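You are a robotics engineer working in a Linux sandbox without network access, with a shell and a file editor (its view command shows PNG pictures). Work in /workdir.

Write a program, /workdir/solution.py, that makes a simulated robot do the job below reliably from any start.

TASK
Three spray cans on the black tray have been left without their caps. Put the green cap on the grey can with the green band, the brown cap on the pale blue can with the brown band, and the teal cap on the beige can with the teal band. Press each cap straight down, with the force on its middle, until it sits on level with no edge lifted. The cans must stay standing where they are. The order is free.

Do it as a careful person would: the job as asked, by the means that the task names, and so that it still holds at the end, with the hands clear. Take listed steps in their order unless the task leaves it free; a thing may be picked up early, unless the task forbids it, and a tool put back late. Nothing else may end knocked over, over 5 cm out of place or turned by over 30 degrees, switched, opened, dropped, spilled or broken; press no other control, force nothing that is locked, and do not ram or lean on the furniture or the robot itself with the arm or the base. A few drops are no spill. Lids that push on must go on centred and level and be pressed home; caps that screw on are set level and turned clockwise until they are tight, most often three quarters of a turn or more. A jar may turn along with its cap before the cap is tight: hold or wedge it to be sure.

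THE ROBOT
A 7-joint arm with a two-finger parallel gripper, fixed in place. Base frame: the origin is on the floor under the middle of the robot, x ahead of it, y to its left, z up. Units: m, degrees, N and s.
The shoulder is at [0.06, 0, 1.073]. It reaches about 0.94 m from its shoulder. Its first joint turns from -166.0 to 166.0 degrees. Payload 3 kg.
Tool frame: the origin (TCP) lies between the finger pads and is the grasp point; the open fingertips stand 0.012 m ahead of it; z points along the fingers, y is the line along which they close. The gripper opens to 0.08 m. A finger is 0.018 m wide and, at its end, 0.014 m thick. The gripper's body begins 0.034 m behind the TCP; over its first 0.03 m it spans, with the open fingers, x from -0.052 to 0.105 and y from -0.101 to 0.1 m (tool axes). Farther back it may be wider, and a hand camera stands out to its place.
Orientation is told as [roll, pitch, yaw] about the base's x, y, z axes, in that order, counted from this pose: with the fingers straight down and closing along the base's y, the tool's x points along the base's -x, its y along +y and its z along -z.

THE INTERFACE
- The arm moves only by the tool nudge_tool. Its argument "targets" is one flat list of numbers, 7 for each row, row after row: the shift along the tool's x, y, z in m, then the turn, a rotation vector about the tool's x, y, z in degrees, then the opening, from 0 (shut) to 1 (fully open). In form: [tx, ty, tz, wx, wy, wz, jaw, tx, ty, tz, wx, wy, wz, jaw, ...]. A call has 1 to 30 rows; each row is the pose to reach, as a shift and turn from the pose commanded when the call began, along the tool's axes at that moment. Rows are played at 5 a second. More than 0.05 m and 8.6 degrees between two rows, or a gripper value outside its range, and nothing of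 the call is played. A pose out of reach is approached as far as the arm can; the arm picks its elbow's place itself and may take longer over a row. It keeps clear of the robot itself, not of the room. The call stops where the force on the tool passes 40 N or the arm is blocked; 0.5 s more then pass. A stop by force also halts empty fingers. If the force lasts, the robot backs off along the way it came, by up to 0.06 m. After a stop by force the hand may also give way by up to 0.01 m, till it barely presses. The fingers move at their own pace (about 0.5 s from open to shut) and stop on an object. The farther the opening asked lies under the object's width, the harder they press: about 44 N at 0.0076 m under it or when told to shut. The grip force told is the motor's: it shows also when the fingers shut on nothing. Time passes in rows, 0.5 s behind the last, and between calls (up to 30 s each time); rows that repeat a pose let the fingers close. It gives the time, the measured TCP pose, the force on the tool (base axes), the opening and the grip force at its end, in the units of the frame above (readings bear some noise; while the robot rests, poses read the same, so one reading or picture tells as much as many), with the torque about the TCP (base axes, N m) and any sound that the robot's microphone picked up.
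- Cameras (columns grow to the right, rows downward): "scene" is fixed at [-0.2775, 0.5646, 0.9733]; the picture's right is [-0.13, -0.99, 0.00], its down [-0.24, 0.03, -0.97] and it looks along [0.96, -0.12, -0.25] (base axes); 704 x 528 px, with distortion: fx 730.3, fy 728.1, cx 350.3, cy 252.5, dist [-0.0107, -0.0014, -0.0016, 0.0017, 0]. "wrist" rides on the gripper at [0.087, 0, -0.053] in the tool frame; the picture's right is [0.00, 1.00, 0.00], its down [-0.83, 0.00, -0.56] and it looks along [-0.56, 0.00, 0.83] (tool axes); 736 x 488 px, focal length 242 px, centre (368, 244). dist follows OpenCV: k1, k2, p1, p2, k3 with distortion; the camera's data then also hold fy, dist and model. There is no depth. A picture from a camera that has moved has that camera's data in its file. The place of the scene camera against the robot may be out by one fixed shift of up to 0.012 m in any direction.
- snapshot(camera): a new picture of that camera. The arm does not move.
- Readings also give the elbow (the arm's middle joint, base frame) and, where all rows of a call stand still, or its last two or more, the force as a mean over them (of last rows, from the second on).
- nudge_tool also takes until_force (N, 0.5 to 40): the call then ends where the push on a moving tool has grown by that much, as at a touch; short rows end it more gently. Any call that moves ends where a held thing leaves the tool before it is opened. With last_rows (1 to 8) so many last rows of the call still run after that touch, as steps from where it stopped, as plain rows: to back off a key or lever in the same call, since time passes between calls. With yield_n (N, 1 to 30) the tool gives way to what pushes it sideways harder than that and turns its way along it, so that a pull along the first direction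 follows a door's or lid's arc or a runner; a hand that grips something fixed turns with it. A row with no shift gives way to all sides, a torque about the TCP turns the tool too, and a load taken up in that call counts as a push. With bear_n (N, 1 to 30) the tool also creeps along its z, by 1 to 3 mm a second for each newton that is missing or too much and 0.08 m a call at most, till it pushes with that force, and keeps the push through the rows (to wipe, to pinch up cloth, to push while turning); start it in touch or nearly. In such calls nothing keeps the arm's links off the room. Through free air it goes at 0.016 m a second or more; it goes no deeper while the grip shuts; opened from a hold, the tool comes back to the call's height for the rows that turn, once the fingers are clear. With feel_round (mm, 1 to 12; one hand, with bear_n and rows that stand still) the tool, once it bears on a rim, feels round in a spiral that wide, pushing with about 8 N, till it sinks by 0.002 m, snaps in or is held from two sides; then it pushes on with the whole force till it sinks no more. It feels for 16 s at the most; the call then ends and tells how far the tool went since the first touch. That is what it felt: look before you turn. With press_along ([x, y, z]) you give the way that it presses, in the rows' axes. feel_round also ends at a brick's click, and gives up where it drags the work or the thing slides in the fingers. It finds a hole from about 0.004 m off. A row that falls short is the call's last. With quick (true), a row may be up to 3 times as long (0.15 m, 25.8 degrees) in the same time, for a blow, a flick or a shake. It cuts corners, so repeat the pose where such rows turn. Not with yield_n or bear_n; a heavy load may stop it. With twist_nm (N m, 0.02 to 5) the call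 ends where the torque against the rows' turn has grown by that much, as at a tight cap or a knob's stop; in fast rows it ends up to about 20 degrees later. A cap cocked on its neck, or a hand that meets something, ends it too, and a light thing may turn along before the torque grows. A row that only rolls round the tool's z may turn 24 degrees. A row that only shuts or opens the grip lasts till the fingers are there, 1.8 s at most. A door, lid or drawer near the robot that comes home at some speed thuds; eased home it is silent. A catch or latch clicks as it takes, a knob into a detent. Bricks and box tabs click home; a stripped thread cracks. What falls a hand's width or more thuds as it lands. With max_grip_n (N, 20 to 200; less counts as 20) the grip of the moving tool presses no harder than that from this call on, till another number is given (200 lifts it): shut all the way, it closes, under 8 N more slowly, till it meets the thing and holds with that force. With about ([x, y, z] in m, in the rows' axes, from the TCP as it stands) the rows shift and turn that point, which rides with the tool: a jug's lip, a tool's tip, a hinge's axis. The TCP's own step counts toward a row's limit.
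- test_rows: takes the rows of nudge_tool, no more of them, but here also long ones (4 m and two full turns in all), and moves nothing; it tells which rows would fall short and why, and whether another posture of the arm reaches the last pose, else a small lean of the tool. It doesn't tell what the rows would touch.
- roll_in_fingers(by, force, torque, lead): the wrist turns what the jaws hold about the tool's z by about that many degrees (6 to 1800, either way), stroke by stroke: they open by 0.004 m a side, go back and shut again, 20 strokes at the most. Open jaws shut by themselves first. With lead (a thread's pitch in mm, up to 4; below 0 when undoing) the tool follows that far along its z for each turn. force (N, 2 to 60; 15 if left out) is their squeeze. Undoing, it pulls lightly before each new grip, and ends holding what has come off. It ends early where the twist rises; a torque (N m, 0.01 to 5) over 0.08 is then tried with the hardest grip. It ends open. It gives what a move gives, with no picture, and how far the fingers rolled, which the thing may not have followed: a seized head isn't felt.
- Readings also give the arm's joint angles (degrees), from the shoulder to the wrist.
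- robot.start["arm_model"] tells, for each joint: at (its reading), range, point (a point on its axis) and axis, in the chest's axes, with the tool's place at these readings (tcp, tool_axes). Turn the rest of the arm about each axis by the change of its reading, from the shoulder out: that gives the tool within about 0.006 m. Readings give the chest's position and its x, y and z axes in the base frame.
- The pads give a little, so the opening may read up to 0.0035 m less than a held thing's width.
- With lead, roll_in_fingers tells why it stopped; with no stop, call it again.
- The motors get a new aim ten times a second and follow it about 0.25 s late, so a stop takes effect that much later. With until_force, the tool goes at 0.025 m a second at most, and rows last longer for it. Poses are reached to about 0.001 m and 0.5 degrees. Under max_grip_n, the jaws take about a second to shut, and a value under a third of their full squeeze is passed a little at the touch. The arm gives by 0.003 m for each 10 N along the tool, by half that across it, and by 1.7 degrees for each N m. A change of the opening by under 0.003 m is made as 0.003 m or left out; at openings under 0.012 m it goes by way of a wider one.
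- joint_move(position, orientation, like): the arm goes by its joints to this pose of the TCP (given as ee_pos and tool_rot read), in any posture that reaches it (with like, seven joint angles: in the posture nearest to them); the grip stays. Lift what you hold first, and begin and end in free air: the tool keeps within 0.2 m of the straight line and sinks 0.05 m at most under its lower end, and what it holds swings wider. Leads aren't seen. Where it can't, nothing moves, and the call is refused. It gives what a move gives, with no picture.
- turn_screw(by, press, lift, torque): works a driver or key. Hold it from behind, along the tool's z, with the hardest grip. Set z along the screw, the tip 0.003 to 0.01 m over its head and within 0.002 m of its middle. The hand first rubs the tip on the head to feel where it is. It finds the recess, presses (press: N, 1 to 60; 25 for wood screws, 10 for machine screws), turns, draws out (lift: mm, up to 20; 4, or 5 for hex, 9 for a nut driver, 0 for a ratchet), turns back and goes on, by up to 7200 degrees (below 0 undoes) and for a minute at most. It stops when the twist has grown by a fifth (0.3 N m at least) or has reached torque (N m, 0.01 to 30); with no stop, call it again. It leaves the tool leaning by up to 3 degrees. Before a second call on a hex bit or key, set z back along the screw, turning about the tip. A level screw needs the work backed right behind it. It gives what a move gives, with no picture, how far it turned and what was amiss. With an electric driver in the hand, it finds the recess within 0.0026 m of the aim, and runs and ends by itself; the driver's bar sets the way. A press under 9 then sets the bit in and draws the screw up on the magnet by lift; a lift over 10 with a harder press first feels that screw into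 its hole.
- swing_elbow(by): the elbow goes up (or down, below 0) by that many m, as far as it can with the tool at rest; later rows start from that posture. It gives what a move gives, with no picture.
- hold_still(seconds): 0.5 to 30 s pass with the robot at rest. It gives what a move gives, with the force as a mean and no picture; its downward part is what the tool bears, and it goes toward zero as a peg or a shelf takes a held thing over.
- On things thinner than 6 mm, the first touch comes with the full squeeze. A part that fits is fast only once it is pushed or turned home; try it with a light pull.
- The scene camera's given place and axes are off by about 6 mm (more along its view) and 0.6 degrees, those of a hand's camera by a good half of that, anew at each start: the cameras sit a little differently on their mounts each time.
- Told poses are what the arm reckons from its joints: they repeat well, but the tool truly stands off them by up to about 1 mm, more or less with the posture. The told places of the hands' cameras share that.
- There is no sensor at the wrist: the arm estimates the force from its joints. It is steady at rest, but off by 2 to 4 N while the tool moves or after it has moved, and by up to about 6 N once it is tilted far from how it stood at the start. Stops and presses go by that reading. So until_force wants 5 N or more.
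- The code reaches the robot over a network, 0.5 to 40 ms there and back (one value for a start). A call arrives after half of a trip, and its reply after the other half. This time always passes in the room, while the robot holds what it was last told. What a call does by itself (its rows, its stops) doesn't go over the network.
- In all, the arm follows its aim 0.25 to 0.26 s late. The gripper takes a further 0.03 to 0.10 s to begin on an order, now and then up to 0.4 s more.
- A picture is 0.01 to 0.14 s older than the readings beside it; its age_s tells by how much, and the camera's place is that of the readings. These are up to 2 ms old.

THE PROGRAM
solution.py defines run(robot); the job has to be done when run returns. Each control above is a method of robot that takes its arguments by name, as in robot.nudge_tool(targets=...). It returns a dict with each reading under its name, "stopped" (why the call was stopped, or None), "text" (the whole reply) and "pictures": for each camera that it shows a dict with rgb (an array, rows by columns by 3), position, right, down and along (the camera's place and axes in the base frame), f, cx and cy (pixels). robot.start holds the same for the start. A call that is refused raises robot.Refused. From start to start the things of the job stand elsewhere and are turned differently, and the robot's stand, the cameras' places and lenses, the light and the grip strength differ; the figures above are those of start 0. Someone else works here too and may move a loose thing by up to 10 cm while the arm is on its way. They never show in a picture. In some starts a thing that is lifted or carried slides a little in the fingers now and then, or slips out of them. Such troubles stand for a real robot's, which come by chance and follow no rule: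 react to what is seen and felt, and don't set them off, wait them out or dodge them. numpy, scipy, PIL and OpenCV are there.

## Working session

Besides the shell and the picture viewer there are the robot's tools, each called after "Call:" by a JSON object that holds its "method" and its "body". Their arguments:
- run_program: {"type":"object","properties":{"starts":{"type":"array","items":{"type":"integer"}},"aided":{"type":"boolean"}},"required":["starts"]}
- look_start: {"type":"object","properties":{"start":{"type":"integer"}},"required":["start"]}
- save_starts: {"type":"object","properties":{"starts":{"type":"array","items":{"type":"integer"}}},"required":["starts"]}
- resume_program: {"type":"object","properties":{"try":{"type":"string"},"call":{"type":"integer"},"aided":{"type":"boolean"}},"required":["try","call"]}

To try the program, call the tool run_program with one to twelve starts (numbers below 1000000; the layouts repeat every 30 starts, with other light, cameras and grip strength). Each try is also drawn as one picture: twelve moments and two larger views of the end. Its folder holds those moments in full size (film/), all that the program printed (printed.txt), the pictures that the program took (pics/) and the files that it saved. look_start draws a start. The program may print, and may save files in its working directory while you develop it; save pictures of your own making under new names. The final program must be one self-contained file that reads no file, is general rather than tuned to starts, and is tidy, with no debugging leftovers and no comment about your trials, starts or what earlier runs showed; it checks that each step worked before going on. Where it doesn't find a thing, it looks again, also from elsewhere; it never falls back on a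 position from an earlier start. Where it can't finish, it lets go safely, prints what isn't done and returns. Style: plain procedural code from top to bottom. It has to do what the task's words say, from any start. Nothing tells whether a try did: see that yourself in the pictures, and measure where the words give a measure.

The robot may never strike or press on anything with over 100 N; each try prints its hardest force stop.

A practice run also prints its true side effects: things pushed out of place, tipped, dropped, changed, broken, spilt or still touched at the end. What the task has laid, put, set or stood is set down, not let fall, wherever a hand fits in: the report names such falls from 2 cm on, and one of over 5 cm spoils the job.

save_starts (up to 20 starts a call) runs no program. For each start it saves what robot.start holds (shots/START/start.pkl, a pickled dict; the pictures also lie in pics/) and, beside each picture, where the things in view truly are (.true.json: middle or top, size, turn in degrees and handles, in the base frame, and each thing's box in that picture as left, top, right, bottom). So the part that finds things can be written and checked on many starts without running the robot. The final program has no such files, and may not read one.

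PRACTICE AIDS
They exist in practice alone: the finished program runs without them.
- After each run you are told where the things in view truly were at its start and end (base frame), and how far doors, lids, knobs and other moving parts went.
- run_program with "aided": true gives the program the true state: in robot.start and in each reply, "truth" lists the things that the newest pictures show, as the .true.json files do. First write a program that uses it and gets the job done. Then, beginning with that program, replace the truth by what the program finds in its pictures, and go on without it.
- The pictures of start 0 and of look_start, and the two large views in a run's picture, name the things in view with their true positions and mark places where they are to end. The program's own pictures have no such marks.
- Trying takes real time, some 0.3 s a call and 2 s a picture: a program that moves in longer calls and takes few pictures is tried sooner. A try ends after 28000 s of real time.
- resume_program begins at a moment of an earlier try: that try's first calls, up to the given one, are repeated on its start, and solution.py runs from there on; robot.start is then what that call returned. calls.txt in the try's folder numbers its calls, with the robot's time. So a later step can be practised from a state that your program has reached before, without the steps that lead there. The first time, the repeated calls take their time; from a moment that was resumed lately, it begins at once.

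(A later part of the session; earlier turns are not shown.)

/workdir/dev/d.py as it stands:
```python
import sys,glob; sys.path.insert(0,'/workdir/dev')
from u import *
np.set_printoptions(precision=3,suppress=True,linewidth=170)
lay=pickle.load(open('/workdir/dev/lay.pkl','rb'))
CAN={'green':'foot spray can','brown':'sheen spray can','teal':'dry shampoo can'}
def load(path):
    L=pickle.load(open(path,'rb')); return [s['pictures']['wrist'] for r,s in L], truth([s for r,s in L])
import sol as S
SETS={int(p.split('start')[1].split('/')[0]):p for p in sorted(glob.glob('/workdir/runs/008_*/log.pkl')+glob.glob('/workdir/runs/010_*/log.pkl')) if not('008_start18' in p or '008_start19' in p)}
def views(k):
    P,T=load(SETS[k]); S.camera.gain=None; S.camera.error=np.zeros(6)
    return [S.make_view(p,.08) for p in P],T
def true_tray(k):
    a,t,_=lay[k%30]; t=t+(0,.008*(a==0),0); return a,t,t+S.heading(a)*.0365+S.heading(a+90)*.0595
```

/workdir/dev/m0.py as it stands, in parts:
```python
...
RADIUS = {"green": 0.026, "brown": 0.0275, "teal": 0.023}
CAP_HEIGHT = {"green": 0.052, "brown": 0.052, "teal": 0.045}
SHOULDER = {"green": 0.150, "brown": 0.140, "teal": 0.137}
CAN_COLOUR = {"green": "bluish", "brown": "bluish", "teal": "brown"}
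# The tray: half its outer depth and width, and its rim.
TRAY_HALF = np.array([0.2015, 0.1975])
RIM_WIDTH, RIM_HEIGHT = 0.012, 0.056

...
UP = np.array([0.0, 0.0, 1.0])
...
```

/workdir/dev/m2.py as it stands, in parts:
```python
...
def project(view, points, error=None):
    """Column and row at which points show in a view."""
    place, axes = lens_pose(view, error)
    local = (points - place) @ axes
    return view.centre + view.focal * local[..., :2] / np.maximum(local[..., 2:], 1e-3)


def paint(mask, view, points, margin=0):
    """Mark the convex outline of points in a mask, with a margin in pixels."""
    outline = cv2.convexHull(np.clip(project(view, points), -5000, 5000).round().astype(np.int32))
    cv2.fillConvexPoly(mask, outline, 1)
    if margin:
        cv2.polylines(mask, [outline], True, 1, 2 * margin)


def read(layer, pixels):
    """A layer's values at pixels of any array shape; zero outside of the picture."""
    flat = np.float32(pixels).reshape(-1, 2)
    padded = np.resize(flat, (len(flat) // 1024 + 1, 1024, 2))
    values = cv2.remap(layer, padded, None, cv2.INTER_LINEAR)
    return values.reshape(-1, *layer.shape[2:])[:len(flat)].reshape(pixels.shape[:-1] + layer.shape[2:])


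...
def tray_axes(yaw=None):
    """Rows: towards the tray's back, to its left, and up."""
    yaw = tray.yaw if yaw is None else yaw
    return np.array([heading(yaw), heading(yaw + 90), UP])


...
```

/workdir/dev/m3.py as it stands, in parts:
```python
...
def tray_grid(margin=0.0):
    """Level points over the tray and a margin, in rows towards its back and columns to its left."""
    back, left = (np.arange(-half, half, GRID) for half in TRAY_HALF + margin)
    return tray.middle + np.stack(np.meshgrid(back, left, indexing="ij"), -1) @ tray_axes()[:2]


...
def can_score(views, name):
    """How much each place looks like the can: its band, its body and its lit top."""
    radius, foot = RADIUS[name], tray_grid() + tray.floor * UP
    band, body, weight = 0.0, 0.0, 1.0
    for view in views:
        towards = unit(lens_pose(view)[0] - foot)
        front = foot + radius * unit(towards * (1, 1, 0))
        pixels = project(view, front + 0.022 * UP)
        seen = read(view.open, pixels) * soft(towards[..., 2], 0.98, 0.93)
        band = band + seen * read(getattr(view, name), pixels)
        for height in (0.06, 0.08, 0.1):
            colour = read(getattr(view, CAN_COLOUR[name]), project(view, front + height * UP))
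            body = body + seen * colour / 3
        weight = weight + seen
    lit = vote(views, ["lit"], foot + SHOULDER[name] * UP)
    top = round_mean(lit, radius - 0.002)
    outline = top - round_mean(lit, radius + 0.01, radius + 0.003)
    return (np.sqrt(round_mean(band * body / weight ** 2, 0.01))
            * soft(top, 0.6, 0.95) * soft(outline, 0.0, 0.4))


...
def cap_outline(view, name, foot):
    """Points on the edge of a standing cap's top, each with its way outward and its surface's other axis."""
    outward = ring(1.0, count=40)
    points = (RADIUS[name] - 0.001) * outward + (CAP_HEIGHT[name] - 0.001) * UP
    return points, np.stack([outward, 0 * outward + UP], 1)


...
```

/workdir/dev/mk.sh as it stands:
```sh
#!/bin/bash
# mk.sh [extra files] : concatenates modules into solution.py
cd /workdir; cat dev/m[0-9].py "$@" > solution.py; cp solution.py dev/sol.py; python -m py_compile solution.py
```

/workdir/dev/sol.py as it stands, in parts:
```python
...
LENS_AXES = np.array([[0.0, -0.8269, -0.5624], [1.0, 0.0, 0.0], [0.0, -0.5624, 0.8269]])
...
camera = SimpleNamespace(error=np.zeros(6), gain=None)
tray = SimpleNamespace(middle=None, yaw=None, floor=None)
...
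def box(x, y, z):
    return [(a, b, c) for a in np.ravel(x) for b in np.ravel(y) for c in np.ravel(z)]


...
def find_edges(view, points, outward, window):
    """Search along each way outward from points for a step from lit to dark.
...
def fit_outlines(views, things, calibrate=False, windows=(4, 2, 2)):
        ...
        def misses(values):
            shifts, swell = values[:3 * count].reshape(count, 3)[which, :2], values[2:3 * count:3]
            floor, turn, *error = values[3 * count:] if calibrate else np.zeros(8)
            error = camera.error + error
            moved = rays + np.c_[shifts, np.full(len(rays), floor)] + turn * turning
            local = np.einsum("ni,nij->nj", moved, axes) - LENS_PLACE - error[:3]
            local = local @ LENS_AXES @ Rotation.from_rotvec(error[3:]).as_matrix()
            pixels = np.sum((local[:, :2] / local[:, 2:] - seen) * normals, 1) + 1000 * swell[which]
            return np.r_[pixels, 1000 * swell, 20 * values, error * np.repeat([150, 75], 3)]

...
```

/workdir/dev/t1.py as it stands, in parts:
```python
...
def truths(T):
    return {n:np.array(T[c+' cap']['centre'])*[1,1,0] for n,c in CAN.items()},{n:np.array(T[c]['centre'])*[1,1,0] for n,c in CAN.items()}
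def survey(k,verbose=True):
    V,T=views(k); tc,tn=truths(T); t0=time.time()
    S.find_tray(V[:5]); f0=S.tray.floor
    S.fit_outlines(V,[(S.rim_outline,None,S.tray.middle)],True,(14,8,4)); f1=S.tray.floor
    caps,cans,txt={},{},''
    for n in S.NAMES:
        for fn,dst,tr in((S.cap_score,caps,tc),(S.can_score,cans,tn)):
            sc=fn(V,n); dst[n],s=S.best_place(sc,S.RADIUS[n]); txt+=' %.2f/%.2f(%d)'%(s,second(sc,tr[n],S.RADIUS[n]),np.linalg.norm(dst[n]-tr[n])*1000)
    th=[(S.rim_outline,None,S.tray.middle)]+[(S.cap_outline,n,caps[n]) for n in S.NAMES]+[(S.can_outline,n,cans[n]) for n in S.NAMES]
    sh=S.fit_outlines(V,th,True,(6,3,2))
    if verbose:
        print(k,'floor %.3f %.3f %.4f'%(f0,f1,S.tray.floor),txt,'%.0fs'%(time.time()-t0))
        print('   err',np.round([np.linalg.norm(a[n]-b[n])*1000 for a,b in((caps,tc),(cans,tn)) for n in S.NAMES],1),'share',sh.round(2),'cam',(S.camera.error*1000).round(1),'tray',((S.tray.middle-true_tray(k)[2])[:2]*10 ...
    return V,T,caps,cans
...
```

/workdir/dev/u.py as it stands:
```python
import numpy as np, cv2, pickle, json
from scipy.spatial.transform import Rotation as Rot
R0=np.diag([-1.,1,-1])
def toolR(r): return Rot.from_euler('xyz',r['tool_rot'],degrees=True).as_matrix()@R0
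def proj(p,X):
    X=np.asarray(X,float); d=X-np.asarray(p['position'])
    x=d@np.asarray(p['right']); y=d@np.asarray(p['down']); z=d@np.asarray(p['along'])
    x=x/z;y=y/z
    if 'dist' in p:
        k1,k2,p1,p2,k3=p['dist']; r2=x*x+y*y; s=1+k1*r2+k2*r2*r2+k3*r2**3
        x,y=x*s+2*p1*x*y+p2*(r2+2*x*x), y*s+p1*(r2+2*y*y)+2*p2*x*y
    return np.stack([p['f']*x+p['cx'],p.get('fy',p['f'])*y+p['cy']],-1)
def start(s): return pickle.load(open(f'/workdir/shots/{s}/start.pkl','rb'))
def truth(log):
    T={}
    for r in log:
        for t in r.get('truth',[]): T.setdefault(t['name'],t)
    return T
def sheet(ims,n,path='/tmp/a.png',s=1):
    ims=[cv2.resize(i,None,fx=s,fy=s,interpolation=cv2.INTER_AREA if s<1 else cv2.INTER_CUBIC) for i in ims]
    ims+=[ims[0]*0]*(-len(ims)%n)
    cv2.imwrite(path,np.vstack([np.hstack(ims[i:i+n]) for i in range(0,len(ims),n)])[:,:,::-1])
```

```bash
cd /workdir; sed -i 's|np.sqrt(round_mean(band \* body / weight \*\* 2, 0.01))|round_mean(np.sqrt(band * body) / weight, 0.01)|' dev/m3.py; sed -i 's/S.find_tray(V\[:5\])/S.find_tray(V[:5] if k>30 else V[3:9])/' dev/t1.py; dev/mk.sh; cd dev; python t1.py
```

```text
0 floor 0.570 0.559 0.5644  0.82/0.17(0) 0.61/0.01(5) 0.89/0.16(0) 0.72/0.36(2) 0.84/0.12(1) 0.71/0.00(4) 2s
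   err [1.  0.4 0.8 0.2 0.4 0.4] share [0.46 0.8  0.81 0.8  0.76 0.63 0.68] cam [ 3.7  0.2 -1.4 -1.6 -5.  -7.8] tray [-2.  0.] 45.1
13 floor 0.570 0.558 0.5643  0.84/0.16(1) 0.61/0.02(5) 0.85/0.12(1) 0.78/0.32(2) 0.77/0.13(2) 0.70/0.02(2) 2s
   err [0.7 0.9 0.7 0.6 1.4 0.7] share [0.42 0.75 0.8  0.71 0.68 0.69 0.68] cam [ 0.1 -0.7  5.6 -4.9 -0.6  5.2] tray [-1.  2.] 45.0
14 floor 0.555 0.558 0.5644  0.75/0.19(3) 0.53/0.00(3) 0.88/0.20(1) 0.67/0.18(4) 0.87/0.14(1) 0.74/0.00(5) 2s
   err [1.1 1.8 1.  1.3 0.7 1.4] share [0.39 0.67 0.76 0.82 0.67 0.6  0.76] cam [ 5.3  2.5 -6.4 -3.1  0.6  1. ] tray [-3.  1.] 45.0
2 floor 0.555 0.559 0.5644  0.77/0.17(1) 0.55/0.00(4) 0.86/0.19(2) 0.71/0.16(2) 0.88/0.15(0) 0.70/0.00(5) 2s
   err [1.3 2.4 1.3 1.5 1.  0.9] share [0.43 0.72 0.81 0.86 0.66 0.69 0.75] cam [ 4.2 -2.7 -4.4 -4.4 -2.9  2.2] tray [-3.  1.] 45.1
23 floor 0.570 0.555 0.5639  0.72/0.19(2) 0.74/0.02(4) 0.81/0.21(2) 0.72/0.14(3) 0.84/0.04(1) 0.64/0.00(1) 2s
   err [2.1 2.5 1.9 1.5 1.3 1.6] share [0.46 0.65 0.74 0.73 0.69 0.69 0.65] cam [ 0.6 -0.   2.   3.3  1.  -7.9] tray [-3.  2.] 0.1
26 floor 0.570 0.560 0.5643  0.84/0.16(1) 0.76/0.01(2) 0.87/0.13(2) 0.70/0.05(5) 0.88/0.03(1) 0.63/0.01(4) 2s
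   err [1.8 2.1 1.8 1.  1.  1. ] share [0.4  0.77 0.78 0.74 0.79 0.73 0.74] cam [-4.4 -3.  -0.5 -3.6 -0.1  0.5] tray [-2.  2.] 0.0
5 floor 0.570 0.557 0.5636  0.85/0.19(1) 0.40/0.00(6) 0.89/0.13(1) 0.71/0.19(4) 0.76/0.12(3) 0.73/0.00(1) 2s
   err [2.  1.9 2.1 1.  1.4 1.2] share [0.46 0.82 0.85 0.73 0.71 0.69 0.67] cam [-1.8 -1.7 -1.3 -6.8 -2.4  2.2] tray [-0.  0.] 44.9
8 floor 0.555 0.558 0.5632  0.80/0.14(0) 0.52/0.00(2) 0.86/0.15(1) 0.73/0.28(2) 0.88/0.08(1) 0.70/0.00(4) 2s
   err [0.6 0.3 0.4 0.3 0.6 0.7] share [0.44 0.72 0.8  0.78 0.66 0.69 0.71] cam [ 2.4  4.2 -2.4 -4.8  4.8  4.7] tray [-0.  2.] -0.0
31 floor 0.555 0.565 0.5655  0.81/0.11(0) 0.56/0.00(2) 0.86/0.11(0) 0.77/0.25(2) 0.87/0.04(1) 0.55/0.03(0) 2s
   err [0.8 0.5 1.3 0.9 0.2 1.2] share [0.43 0.83 0.78 0.74 0.77 0.68 0.63] cam [-1.   1.9 -0.1 -3.1 -0.8  7.9] tray [-1.  0.] 44.9
48 floor 0.555 0.565 0.5664  0.78/0.14(0) 0.55/0.00(4) 0.83/0.15(1) 0.62/0.13(0) 0.84/0.08(0) 0.73/0.00(5) 2s
   err [0.1 0.3 0.  0.9 0.3 0.5] share [0.42 0.74 0.74 0.68 0.8  0.58 0.77] cam [ 3.7 -0.1 -7.3  2.3 -5.2  1.5] tray [-1.  1.] 45.0
50 floor 0.555 0.565 0.5635  0.80/0.12(1) 0.61/0.00(2) 0.87/0.19(0) 0.75/0.26(3) 0.86/0.03(2) 0.66/0.01(3) 2s
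   err [1.2 0.9 1.1 0.2 1.2 0.3] share [0.4  0.79 0.85 0.77 0.76 0.67 0.75] cam [ 2.7 -1.1 -0.3 -4.4  1.  -4.4] tray [-1.  1.] 45.1
53 floor 0.555 0.568 0.5667  0.76/0.13(0) 0.77/0.04(2) 0.84/0.15(0) 0.75/0.16(2) 0.85/0.03(1) 0.60/0.00(0) 2s
   err [0.5 0.5 0.1 0.5 0.6 0.5] share [0.44 0.73 0.81 0.77 0.78 0.75 0.68] cam [ 1.4  1.8 -0.3 -8.2 -6.5  2.1] tray [-0.  2.] 0.1
59 floor 0.570 0.568 0.5658  0.77/0.14(1) 0.59/0.01(4) 0.87/0.18(3) 0.77/0.29(2) 0.83/0.06(1) 0.62/0.00(3) 2s
   err [1.6 1.2 0.8 0.3 0.5 0.5] share [0.4  0.69 0.72 0.74 0.78 0.74 0.74] cam [ 1.6 -2.8  1.9  3.3  6.   3.5] tray [-2.  1.] 45.1
[0.757 0.271 0.241 0.361 0.475 0.403 0.521]
```

```bash
cd /workdir/dev; cat > t2.py <<'E'
from t1 import *
from scipy import optimize
for k in SETS:
    V,T,caps,cans=survey(k,False); tc,tn=truths(T)
    th=[(S.rim_outline,None,S.tray.middle)]+[(S.cap_outline,n,caps[n]) for n in S.NAMES]+[(S.can_outline,n,cans[n]) for n in S.NAMES]
    tr=np.array([S.tray.middle]+[tc[n] for n in S.NAMES]+[tn[n] for n in S.NAMES])
    F=[]
    for vi,v in enumerate(V):
        for i,(o,n,p) in enumerate(th):
            foot=p+S.tray.floor*S.UP; off,w=o(v,n,foot); g,px,nr=S.find_edges(v,foot+off,w,2)
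            F+=[(i,vi,foot+off[j]-v.place,v.axes,(px[j]-v.centre)/v.focal,nr[j]*v.focal,w[j,0]) for j in np.flatnonzero(g)]
    wh,vi,ray,ax,seen,nr,out=map(np.array,zip(*F)); P=np.array([p for _,_,p in th])
    def f(x,usef):
        sh=x[:21].reshape(7,3); sw=x[21:28]; e=S.camera.error+x[28:34]
        l=np.einsum('ni,nij->nj',ray+sh[wh]+out*sw[wh,None],ax)-S.LENS_PLACE-e[:3]; l=l@S.LENS_AXES@Rot.from_rotvec(e[3:]).as_matrix()
        return np.r_[((l[:,:2]/l[:,2:]*(1+x[34]*usef)-seen)*nr).sum(1),x*5,e*np.repeat([150,75],3)]
    for usef in(1,):
        r=optimize.least_squares(f,np.zeros(35),args=(usef,),loss='cauchy',f_scale=.5,x_scale=.001); x=r.x; sh=x[:21].reshape(7,3)
        print(k,'dz',((sh[:,2]+S.tray.floor-.566)*1000).round(1),'sw',(x[21:28]*1000).round(1),'f',round(x[34]*1000,1),'err',(np.linalg.norm((P+sh-tr)[1:,:2],axis=1)*1000).round(1),'mad %.2f'%np.median(abs(r.fun)))
E
python t2.py
```

```text
0 dz [-4.2 -2.3 -2.4 -2.4  0.8  1.   0.9] sw [-1.1  1.   0.9  0.9  0.6  0.5  0.6] f 5.7 err [0.7 0.3 0.7 0.3 0.4 0.5] mad 0.24
13 dz [-4.3 -2.6 -2.7 -3.4  0.8  0.9  0.8] sw [-1.   1.   0.9  1.   0.5  0.4  0.5] f 6.1 err [0.9 0.7 0.8 0.4 1.1 0.5] mad 0.22
14 dz [-4.  -2.9 -2.8 -3.   1.   0.6  1. ] sw [-1.1  1.   0.8  0.9  0.4  0.3  0.4] f 5.7 err [0.9 1.5 0.9 1.2 0.9 1.4] mad 0.17
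2 dz [-3.5 -2.6 -2.4 -2.4  1.4  0.9  1.5] sw [-1.2  1.   0.8  0.9  0.4  0.4  0.4] f 4.7 err [1.  2.  1.3 1.4 1.  0.9] mad 0.19
23 dz [-5.3 -3.9 -3.3 -3.8  0.1  0.1  0.1] sw [-1.2  1.2  1.   1.1  0.6  0.7  0.7] f 6.4 err [1.8 2.1 1.8 1.5 1.4 1.5] mad 0.20
26 dz [-5.5 -3.1 -3.2 -3.   0.3  0.2 -0.1] sw [-1.2  1.2  1.1  1.1  0.7  0.8  0.9] f 5.2 err [1.5 1.7 1.6 1.1 1.1 1.2] mad 0.22
5 dz [-5.  -3.2 -3.4 -3.7  0.3 -0.1  0.1] sw [-1.4  1.   0.9  0.9  0.4  0.4  0.5] f 3.0 err [2.  2.1 1.8 1.1 1.4 1.2] mad 0.20
8 dz [-4.8 -3.2 -3.3 -3.7  0.1 -0.4  0.5] sw [-1.5  1.   0.9  0.9  0.5  0.5  0.5] f 2.1 err [0.6 0.2 0.4 0.1 0.5 0.6] mad 0.20
31 dz [-2.9 -0.9 -1.2 -1.4  1.3  2.   2. ] sw [-0.6  1.1  0.9  1.   0.7  0.8  0.8] f 4.7 err [0.7 0.5 1.3 1.  0.4 1. ] mad 0.23
48 dz [-3.5 -1.5 -1.2 -1.5  1.9  2.1  2.2] sw [-1.   1.   0.8  0.8  0.6  0.5  0.6] f 3.0 err [0.3 0.5 0.2 1.1 0.2 0.5] mad 0.20
50 dz [-5.4 -3.3 -2.8 -3.2 -0.9 -0.5 -0.3] sw [-0.6  1.1  0.9  1.   0.7  0.8  0.8] f 3.7 err [1.  0.8 1.  0.1 1.1 0.3] mad 0.28
53 dz [-3.  -1.3 -1.2 -1.7  1.9  1.7  1.5] sw [-1.1  1.2  0.9  1.1  0.7  0.8  0.8] f 0.9 err [0.3 0.2 0.2 0.4 0.7 0.4] mad 0.21
59 dz [-1.5 -1.1 -1.4 -2.1  1.3  0.8  1.1] sw [0.5 0.5 0.5 0.8 0.5 0.4 0.6] f 1.2 err [1.3 0.8 0.5 0.2 0.5 0.6] mad 0.35
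```

```bash
cd /workdir; python - <<'E'
s=open('/workdir/dev/m3.py').read()
s=s.replace("points = (RADIUS[name] - 0.001) * outward + (CAP_HEIGHT[name] - 0.001) * UP","points = RADIUS[name] * outward + (CAP_HEIGHT[name] - BEVEL) * UP")
open('/workdir/dev/m3.py','w').write(s)
s=open('/workdir/dev/m0.py').read()
s=s.replace('{"green": 0.150, "brown": 0.140, "teal": 0.137}','{"green": 0.151, "brown": 0.141, "teal": 0.138}\nBEVEL = 0.0035').replace('0.012, 0.056','0.012, 0.052').replace('[0.2015, 0.1975]','[0.202, 0.198]')
open('/workdir/dev/m0.py','w').write(s)
E
dev/mk.sh; cd dev; python t1.py 0 23 5 31 48 50 59 | cut -c1-150 | awk '/floor/{printf "%s %s ",$1,$5} /err/{print}'
cat > t3.py <<'E'
from t1 import *
from scipy import ndimage as ni
ims=[]
for k in (48,59,53):
    V,T,caps,cans=survey(k,False)
    g=S.tray_grid(); Z=np.arange(.02,.225,.005); X=np.float32(g[:,:,None]+(S.tray.floor+Z)[:,None]*S.UP)
    free=np.zeros(X.shape[:3]); valid=free.copy()
    for v in V:
        chroma=np.ptp(cv2.GaussianBlur(v.rgb,(0,0),1.2),axis=2)/(v.value+10)
        m=np.uint8((v.value<36)&(chroma<.3)); m=cv2.morphologyEx(m,cv2.MORPH_OPEN,np.ones((5,5),np.uint8))
        t=np.zeros_like(m); S.paint(t,v,S.tray.middle+np.array(S.box(*(S.TRAY_HALF[:,None]*[-1,1]),S.tray.floor+np.array([0,.052])))@S.tray_axes())
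        px=S.project(v,X); free+=S.read(np.float32(m*t)*v.open,px)>.9; valid+=S.read(np.float32(t)*v.open,px)>.9
    row=[]
    for z in (.03,.07,.11,.15,.19):
        i=np.argmin(abs(Z-z)); f=free[:,:,i]; n=valid[:,:,i]
        im=np.dstack([(f==0)*np.minimum(n/5,1),(f==1)*.6+(f==0)*(n>=5),(f>=2)*.4]); row.append(np.uint8(im[::-1,::-1]*255))
    ims+=row
sheet(ims,5,s=2.4)
E
python t3.py
```

```text
0 0.5665    err [0.7 0.3 0.7 0.2 0.3 0.4] share [0.47 0.79 0.82 0.81 0.86 0.66 0.75] cam [ 3.5  0.6 -2.7  0.8 -6.3 -7.7] tray [-2.  1.] 45.1
23 0.5656    err [1.9 2.1 1.9 1.6 1.5 1.6] share [0.46 0.68 0.76 0.76 0.8  0.74 0.72] cam [ 0.   0.1  1.5  5.9  0.5 -8.8] tray [-2.  3.] 0.1
5 0.5654    err [1.9 2.1 1.8 1.  1.4 1.2] share [0.47 0.82 0.86 0.73 0.85 0.76 0.73] cam [-2.  -1.3 -1.9 -5.4 -3.8  2.1] tray [-0.  1.] 44.9
31 0.5676    err [0.6 0.5 1.2 1.2 0.3 1.1] share [0.44 0.84 0.81 0.76 0.76 0.75 0.67] cam [-1.2  2.1 -0.7 -1.6 -1.3  8.6] tray [-1.  1.] 44.9
48 0.5675    err [0.2 0.5 0.2 1.1 0.3 0.5] share [0.47 0.75 0.79 0.71 0.84 0.62 0.8 ] cam [ 3.  -0.  -7.7  4.6 -5.3  2.5] tray [-1.  2.] 44.9
50 0.5651    err [1.  1.  1.  0.2 1.1 0.3] share [0.42 0.79 0.85 0.78 0.77 0.73 0.8 ] cam [ 2.1 -1.  -0.7 -2.5  0.6 -3.8] tray [-1.  1.] 45.0
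59 0.5665    err [1.2 0.5 0.5 0.2 0.5 0.6] share [0.39 0.69 0.72 0.78 0.81 0.77 0.77] cam [ 1.  -2.4  1.4  6.   5.1  4.1] tray [-2.  1.] 45.1
```

View /tmp/a.png

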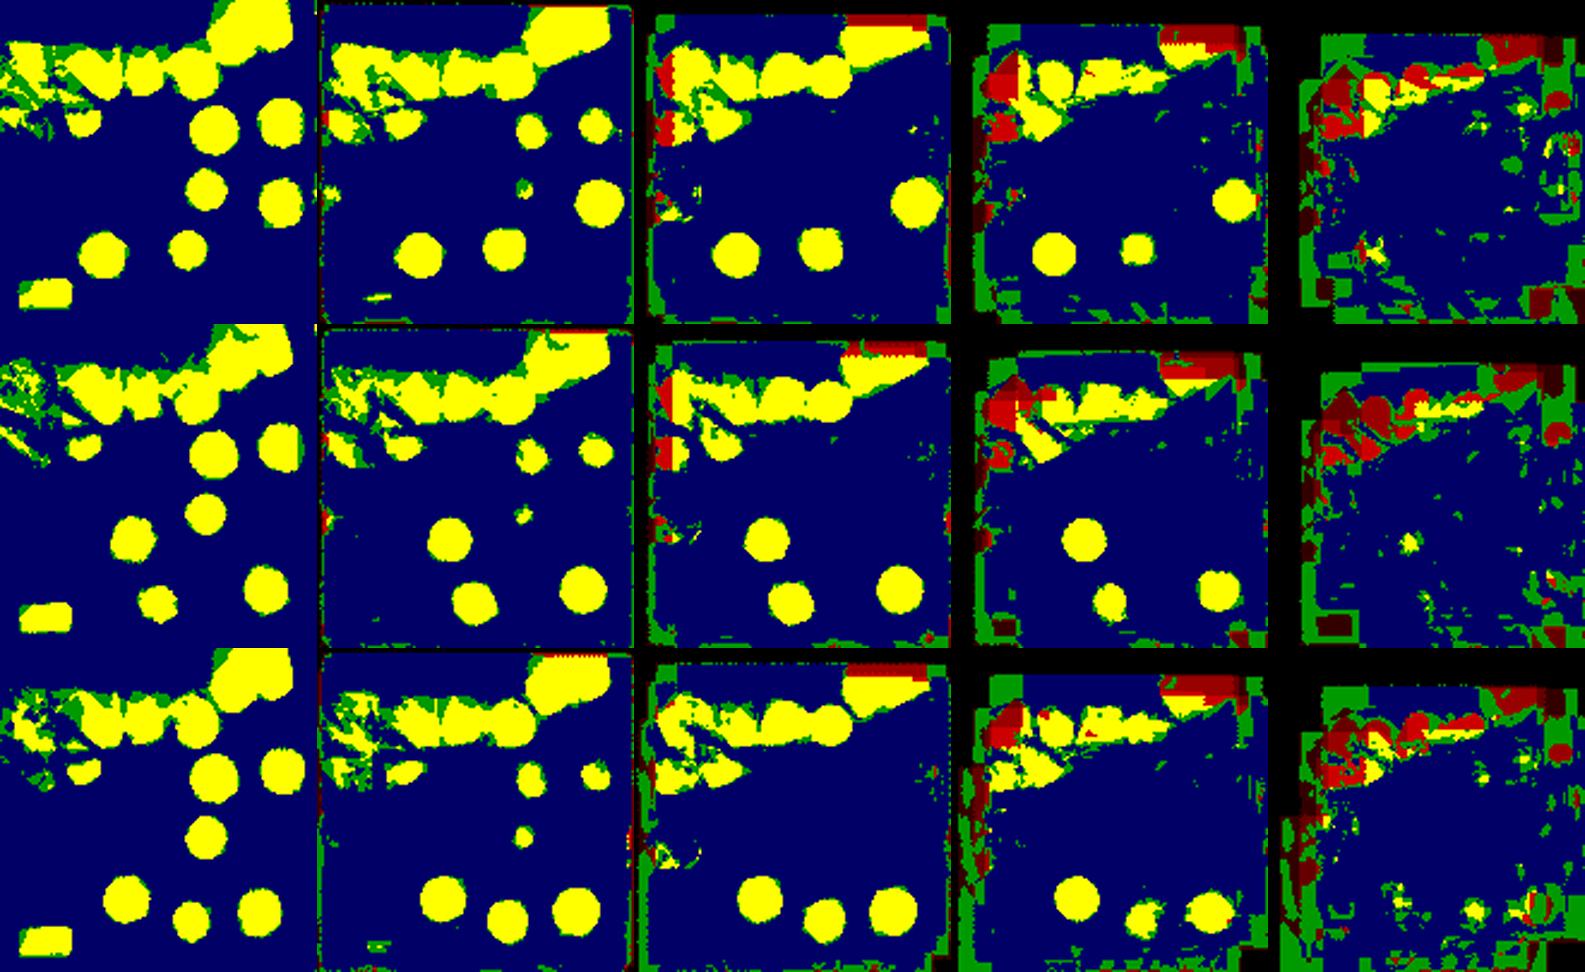

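```bash
cd /workdir/dev
cat > t3.py <<'E'
from t1 import *
from scipy import ndimage as ni
ims=[]
for k in (48,59,53,50):
    V,T,caps,cans=survey(k,False)
    g=S.tray_grid(); Z=np.arange(.02,.225,.005); X=np.float32(g[:,:,None]+(S.tray.floor+Z)[:,None]*S.UP)
    lv=np.concatenate([S.read(v.value,S.project(v,g[20:-20,20:-20]+S.tray.floor*S.UP))[None] for v in V]); lv=np.where(lv==0,255,lv); level=np.percentile(np.percentile(lv,30,axis=0),40)
    print(k,level)
    free=np.zeros(X.shape[:3]); valid=free.copy(); soft=free.copy()
    for v in V:
        sm=cv2.GaussianBlur(v.value,(0,0),1.0)
        rough=cv2.morphologyEx(sm,cv2.MORPH_TOPHAT,np.ones((13,13),np.uint8))>.55*level
        m=np.uint8(~rough&(sm<2*level)); m=cv2.erode(m,cv2.getStructuringElement(cv2.MORPH_ELLIPSE,(13,13)))
        t=np.zeros_like(m); S.paint(t,v,S.tray.middle+np.array(S.box(*(S.TRAY_HALF[:,None]*[-1,1]),S.tray.floor+np.array([0,.052])))@S.tray_axes())
        px=S.project(v,X); free+=S.read(np.float32(m*t)*v.open,px)>.9; valid+=S.read(np.float32(t)*v.open,px)>.9
    row=[]
    for z in (.07,.10,.13,.16):
        i=np.argmin(abs(Z-z)); f=free[:,:,i]; n=valid[:,:,i]
        im=np.dstack([(f==0)*np.minimum(n/5,1),(f==1)*.6+(f==0)*(n>=5),(f>=2)*.4]); row.append(np.uint8(im[::-1,::-1]*255))
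    ims+=row
sheet(ims,8,s=1.6)
E
python t3.py
```

```text
48 16.995974
59 14.466202
53 15.680217
50 13.7551365
```

View /tmp/a.png

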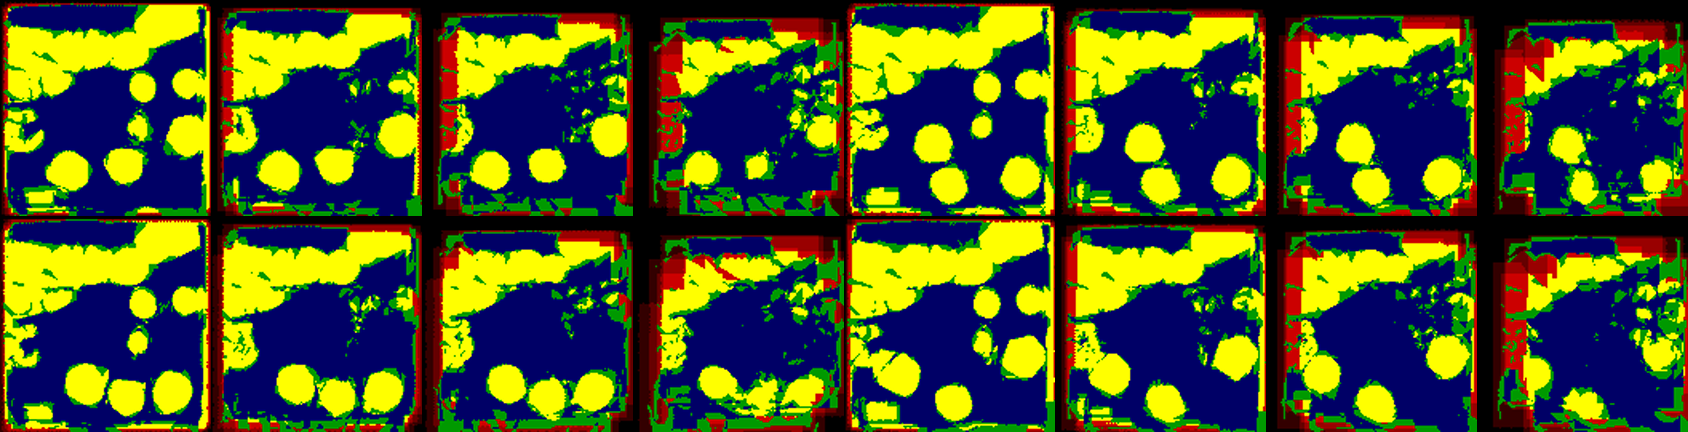

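```bash
cd /workdir/dev; python -c "
from d import *
L=pickle.load(open('../runs/009_start2/log.pkl','rb')); M=pickle.load(open('../runs/005_start9/log.pkl','rb'))
print(len(L),len(M))
g=lambda s:(s[1] if isinstance(s,tuple) else s)['pictures']['wrist']['rgb']
ims=[g(L[1]),g(L[2]),g(L[-1])]+[g(M[i]) for i in (1,2,3)]
sheet([np.uint8(np.clip(i*1.6,0,255))[100:450,170:570] for i in ims],3,s=1.1)
"
```

```text
18 13
```

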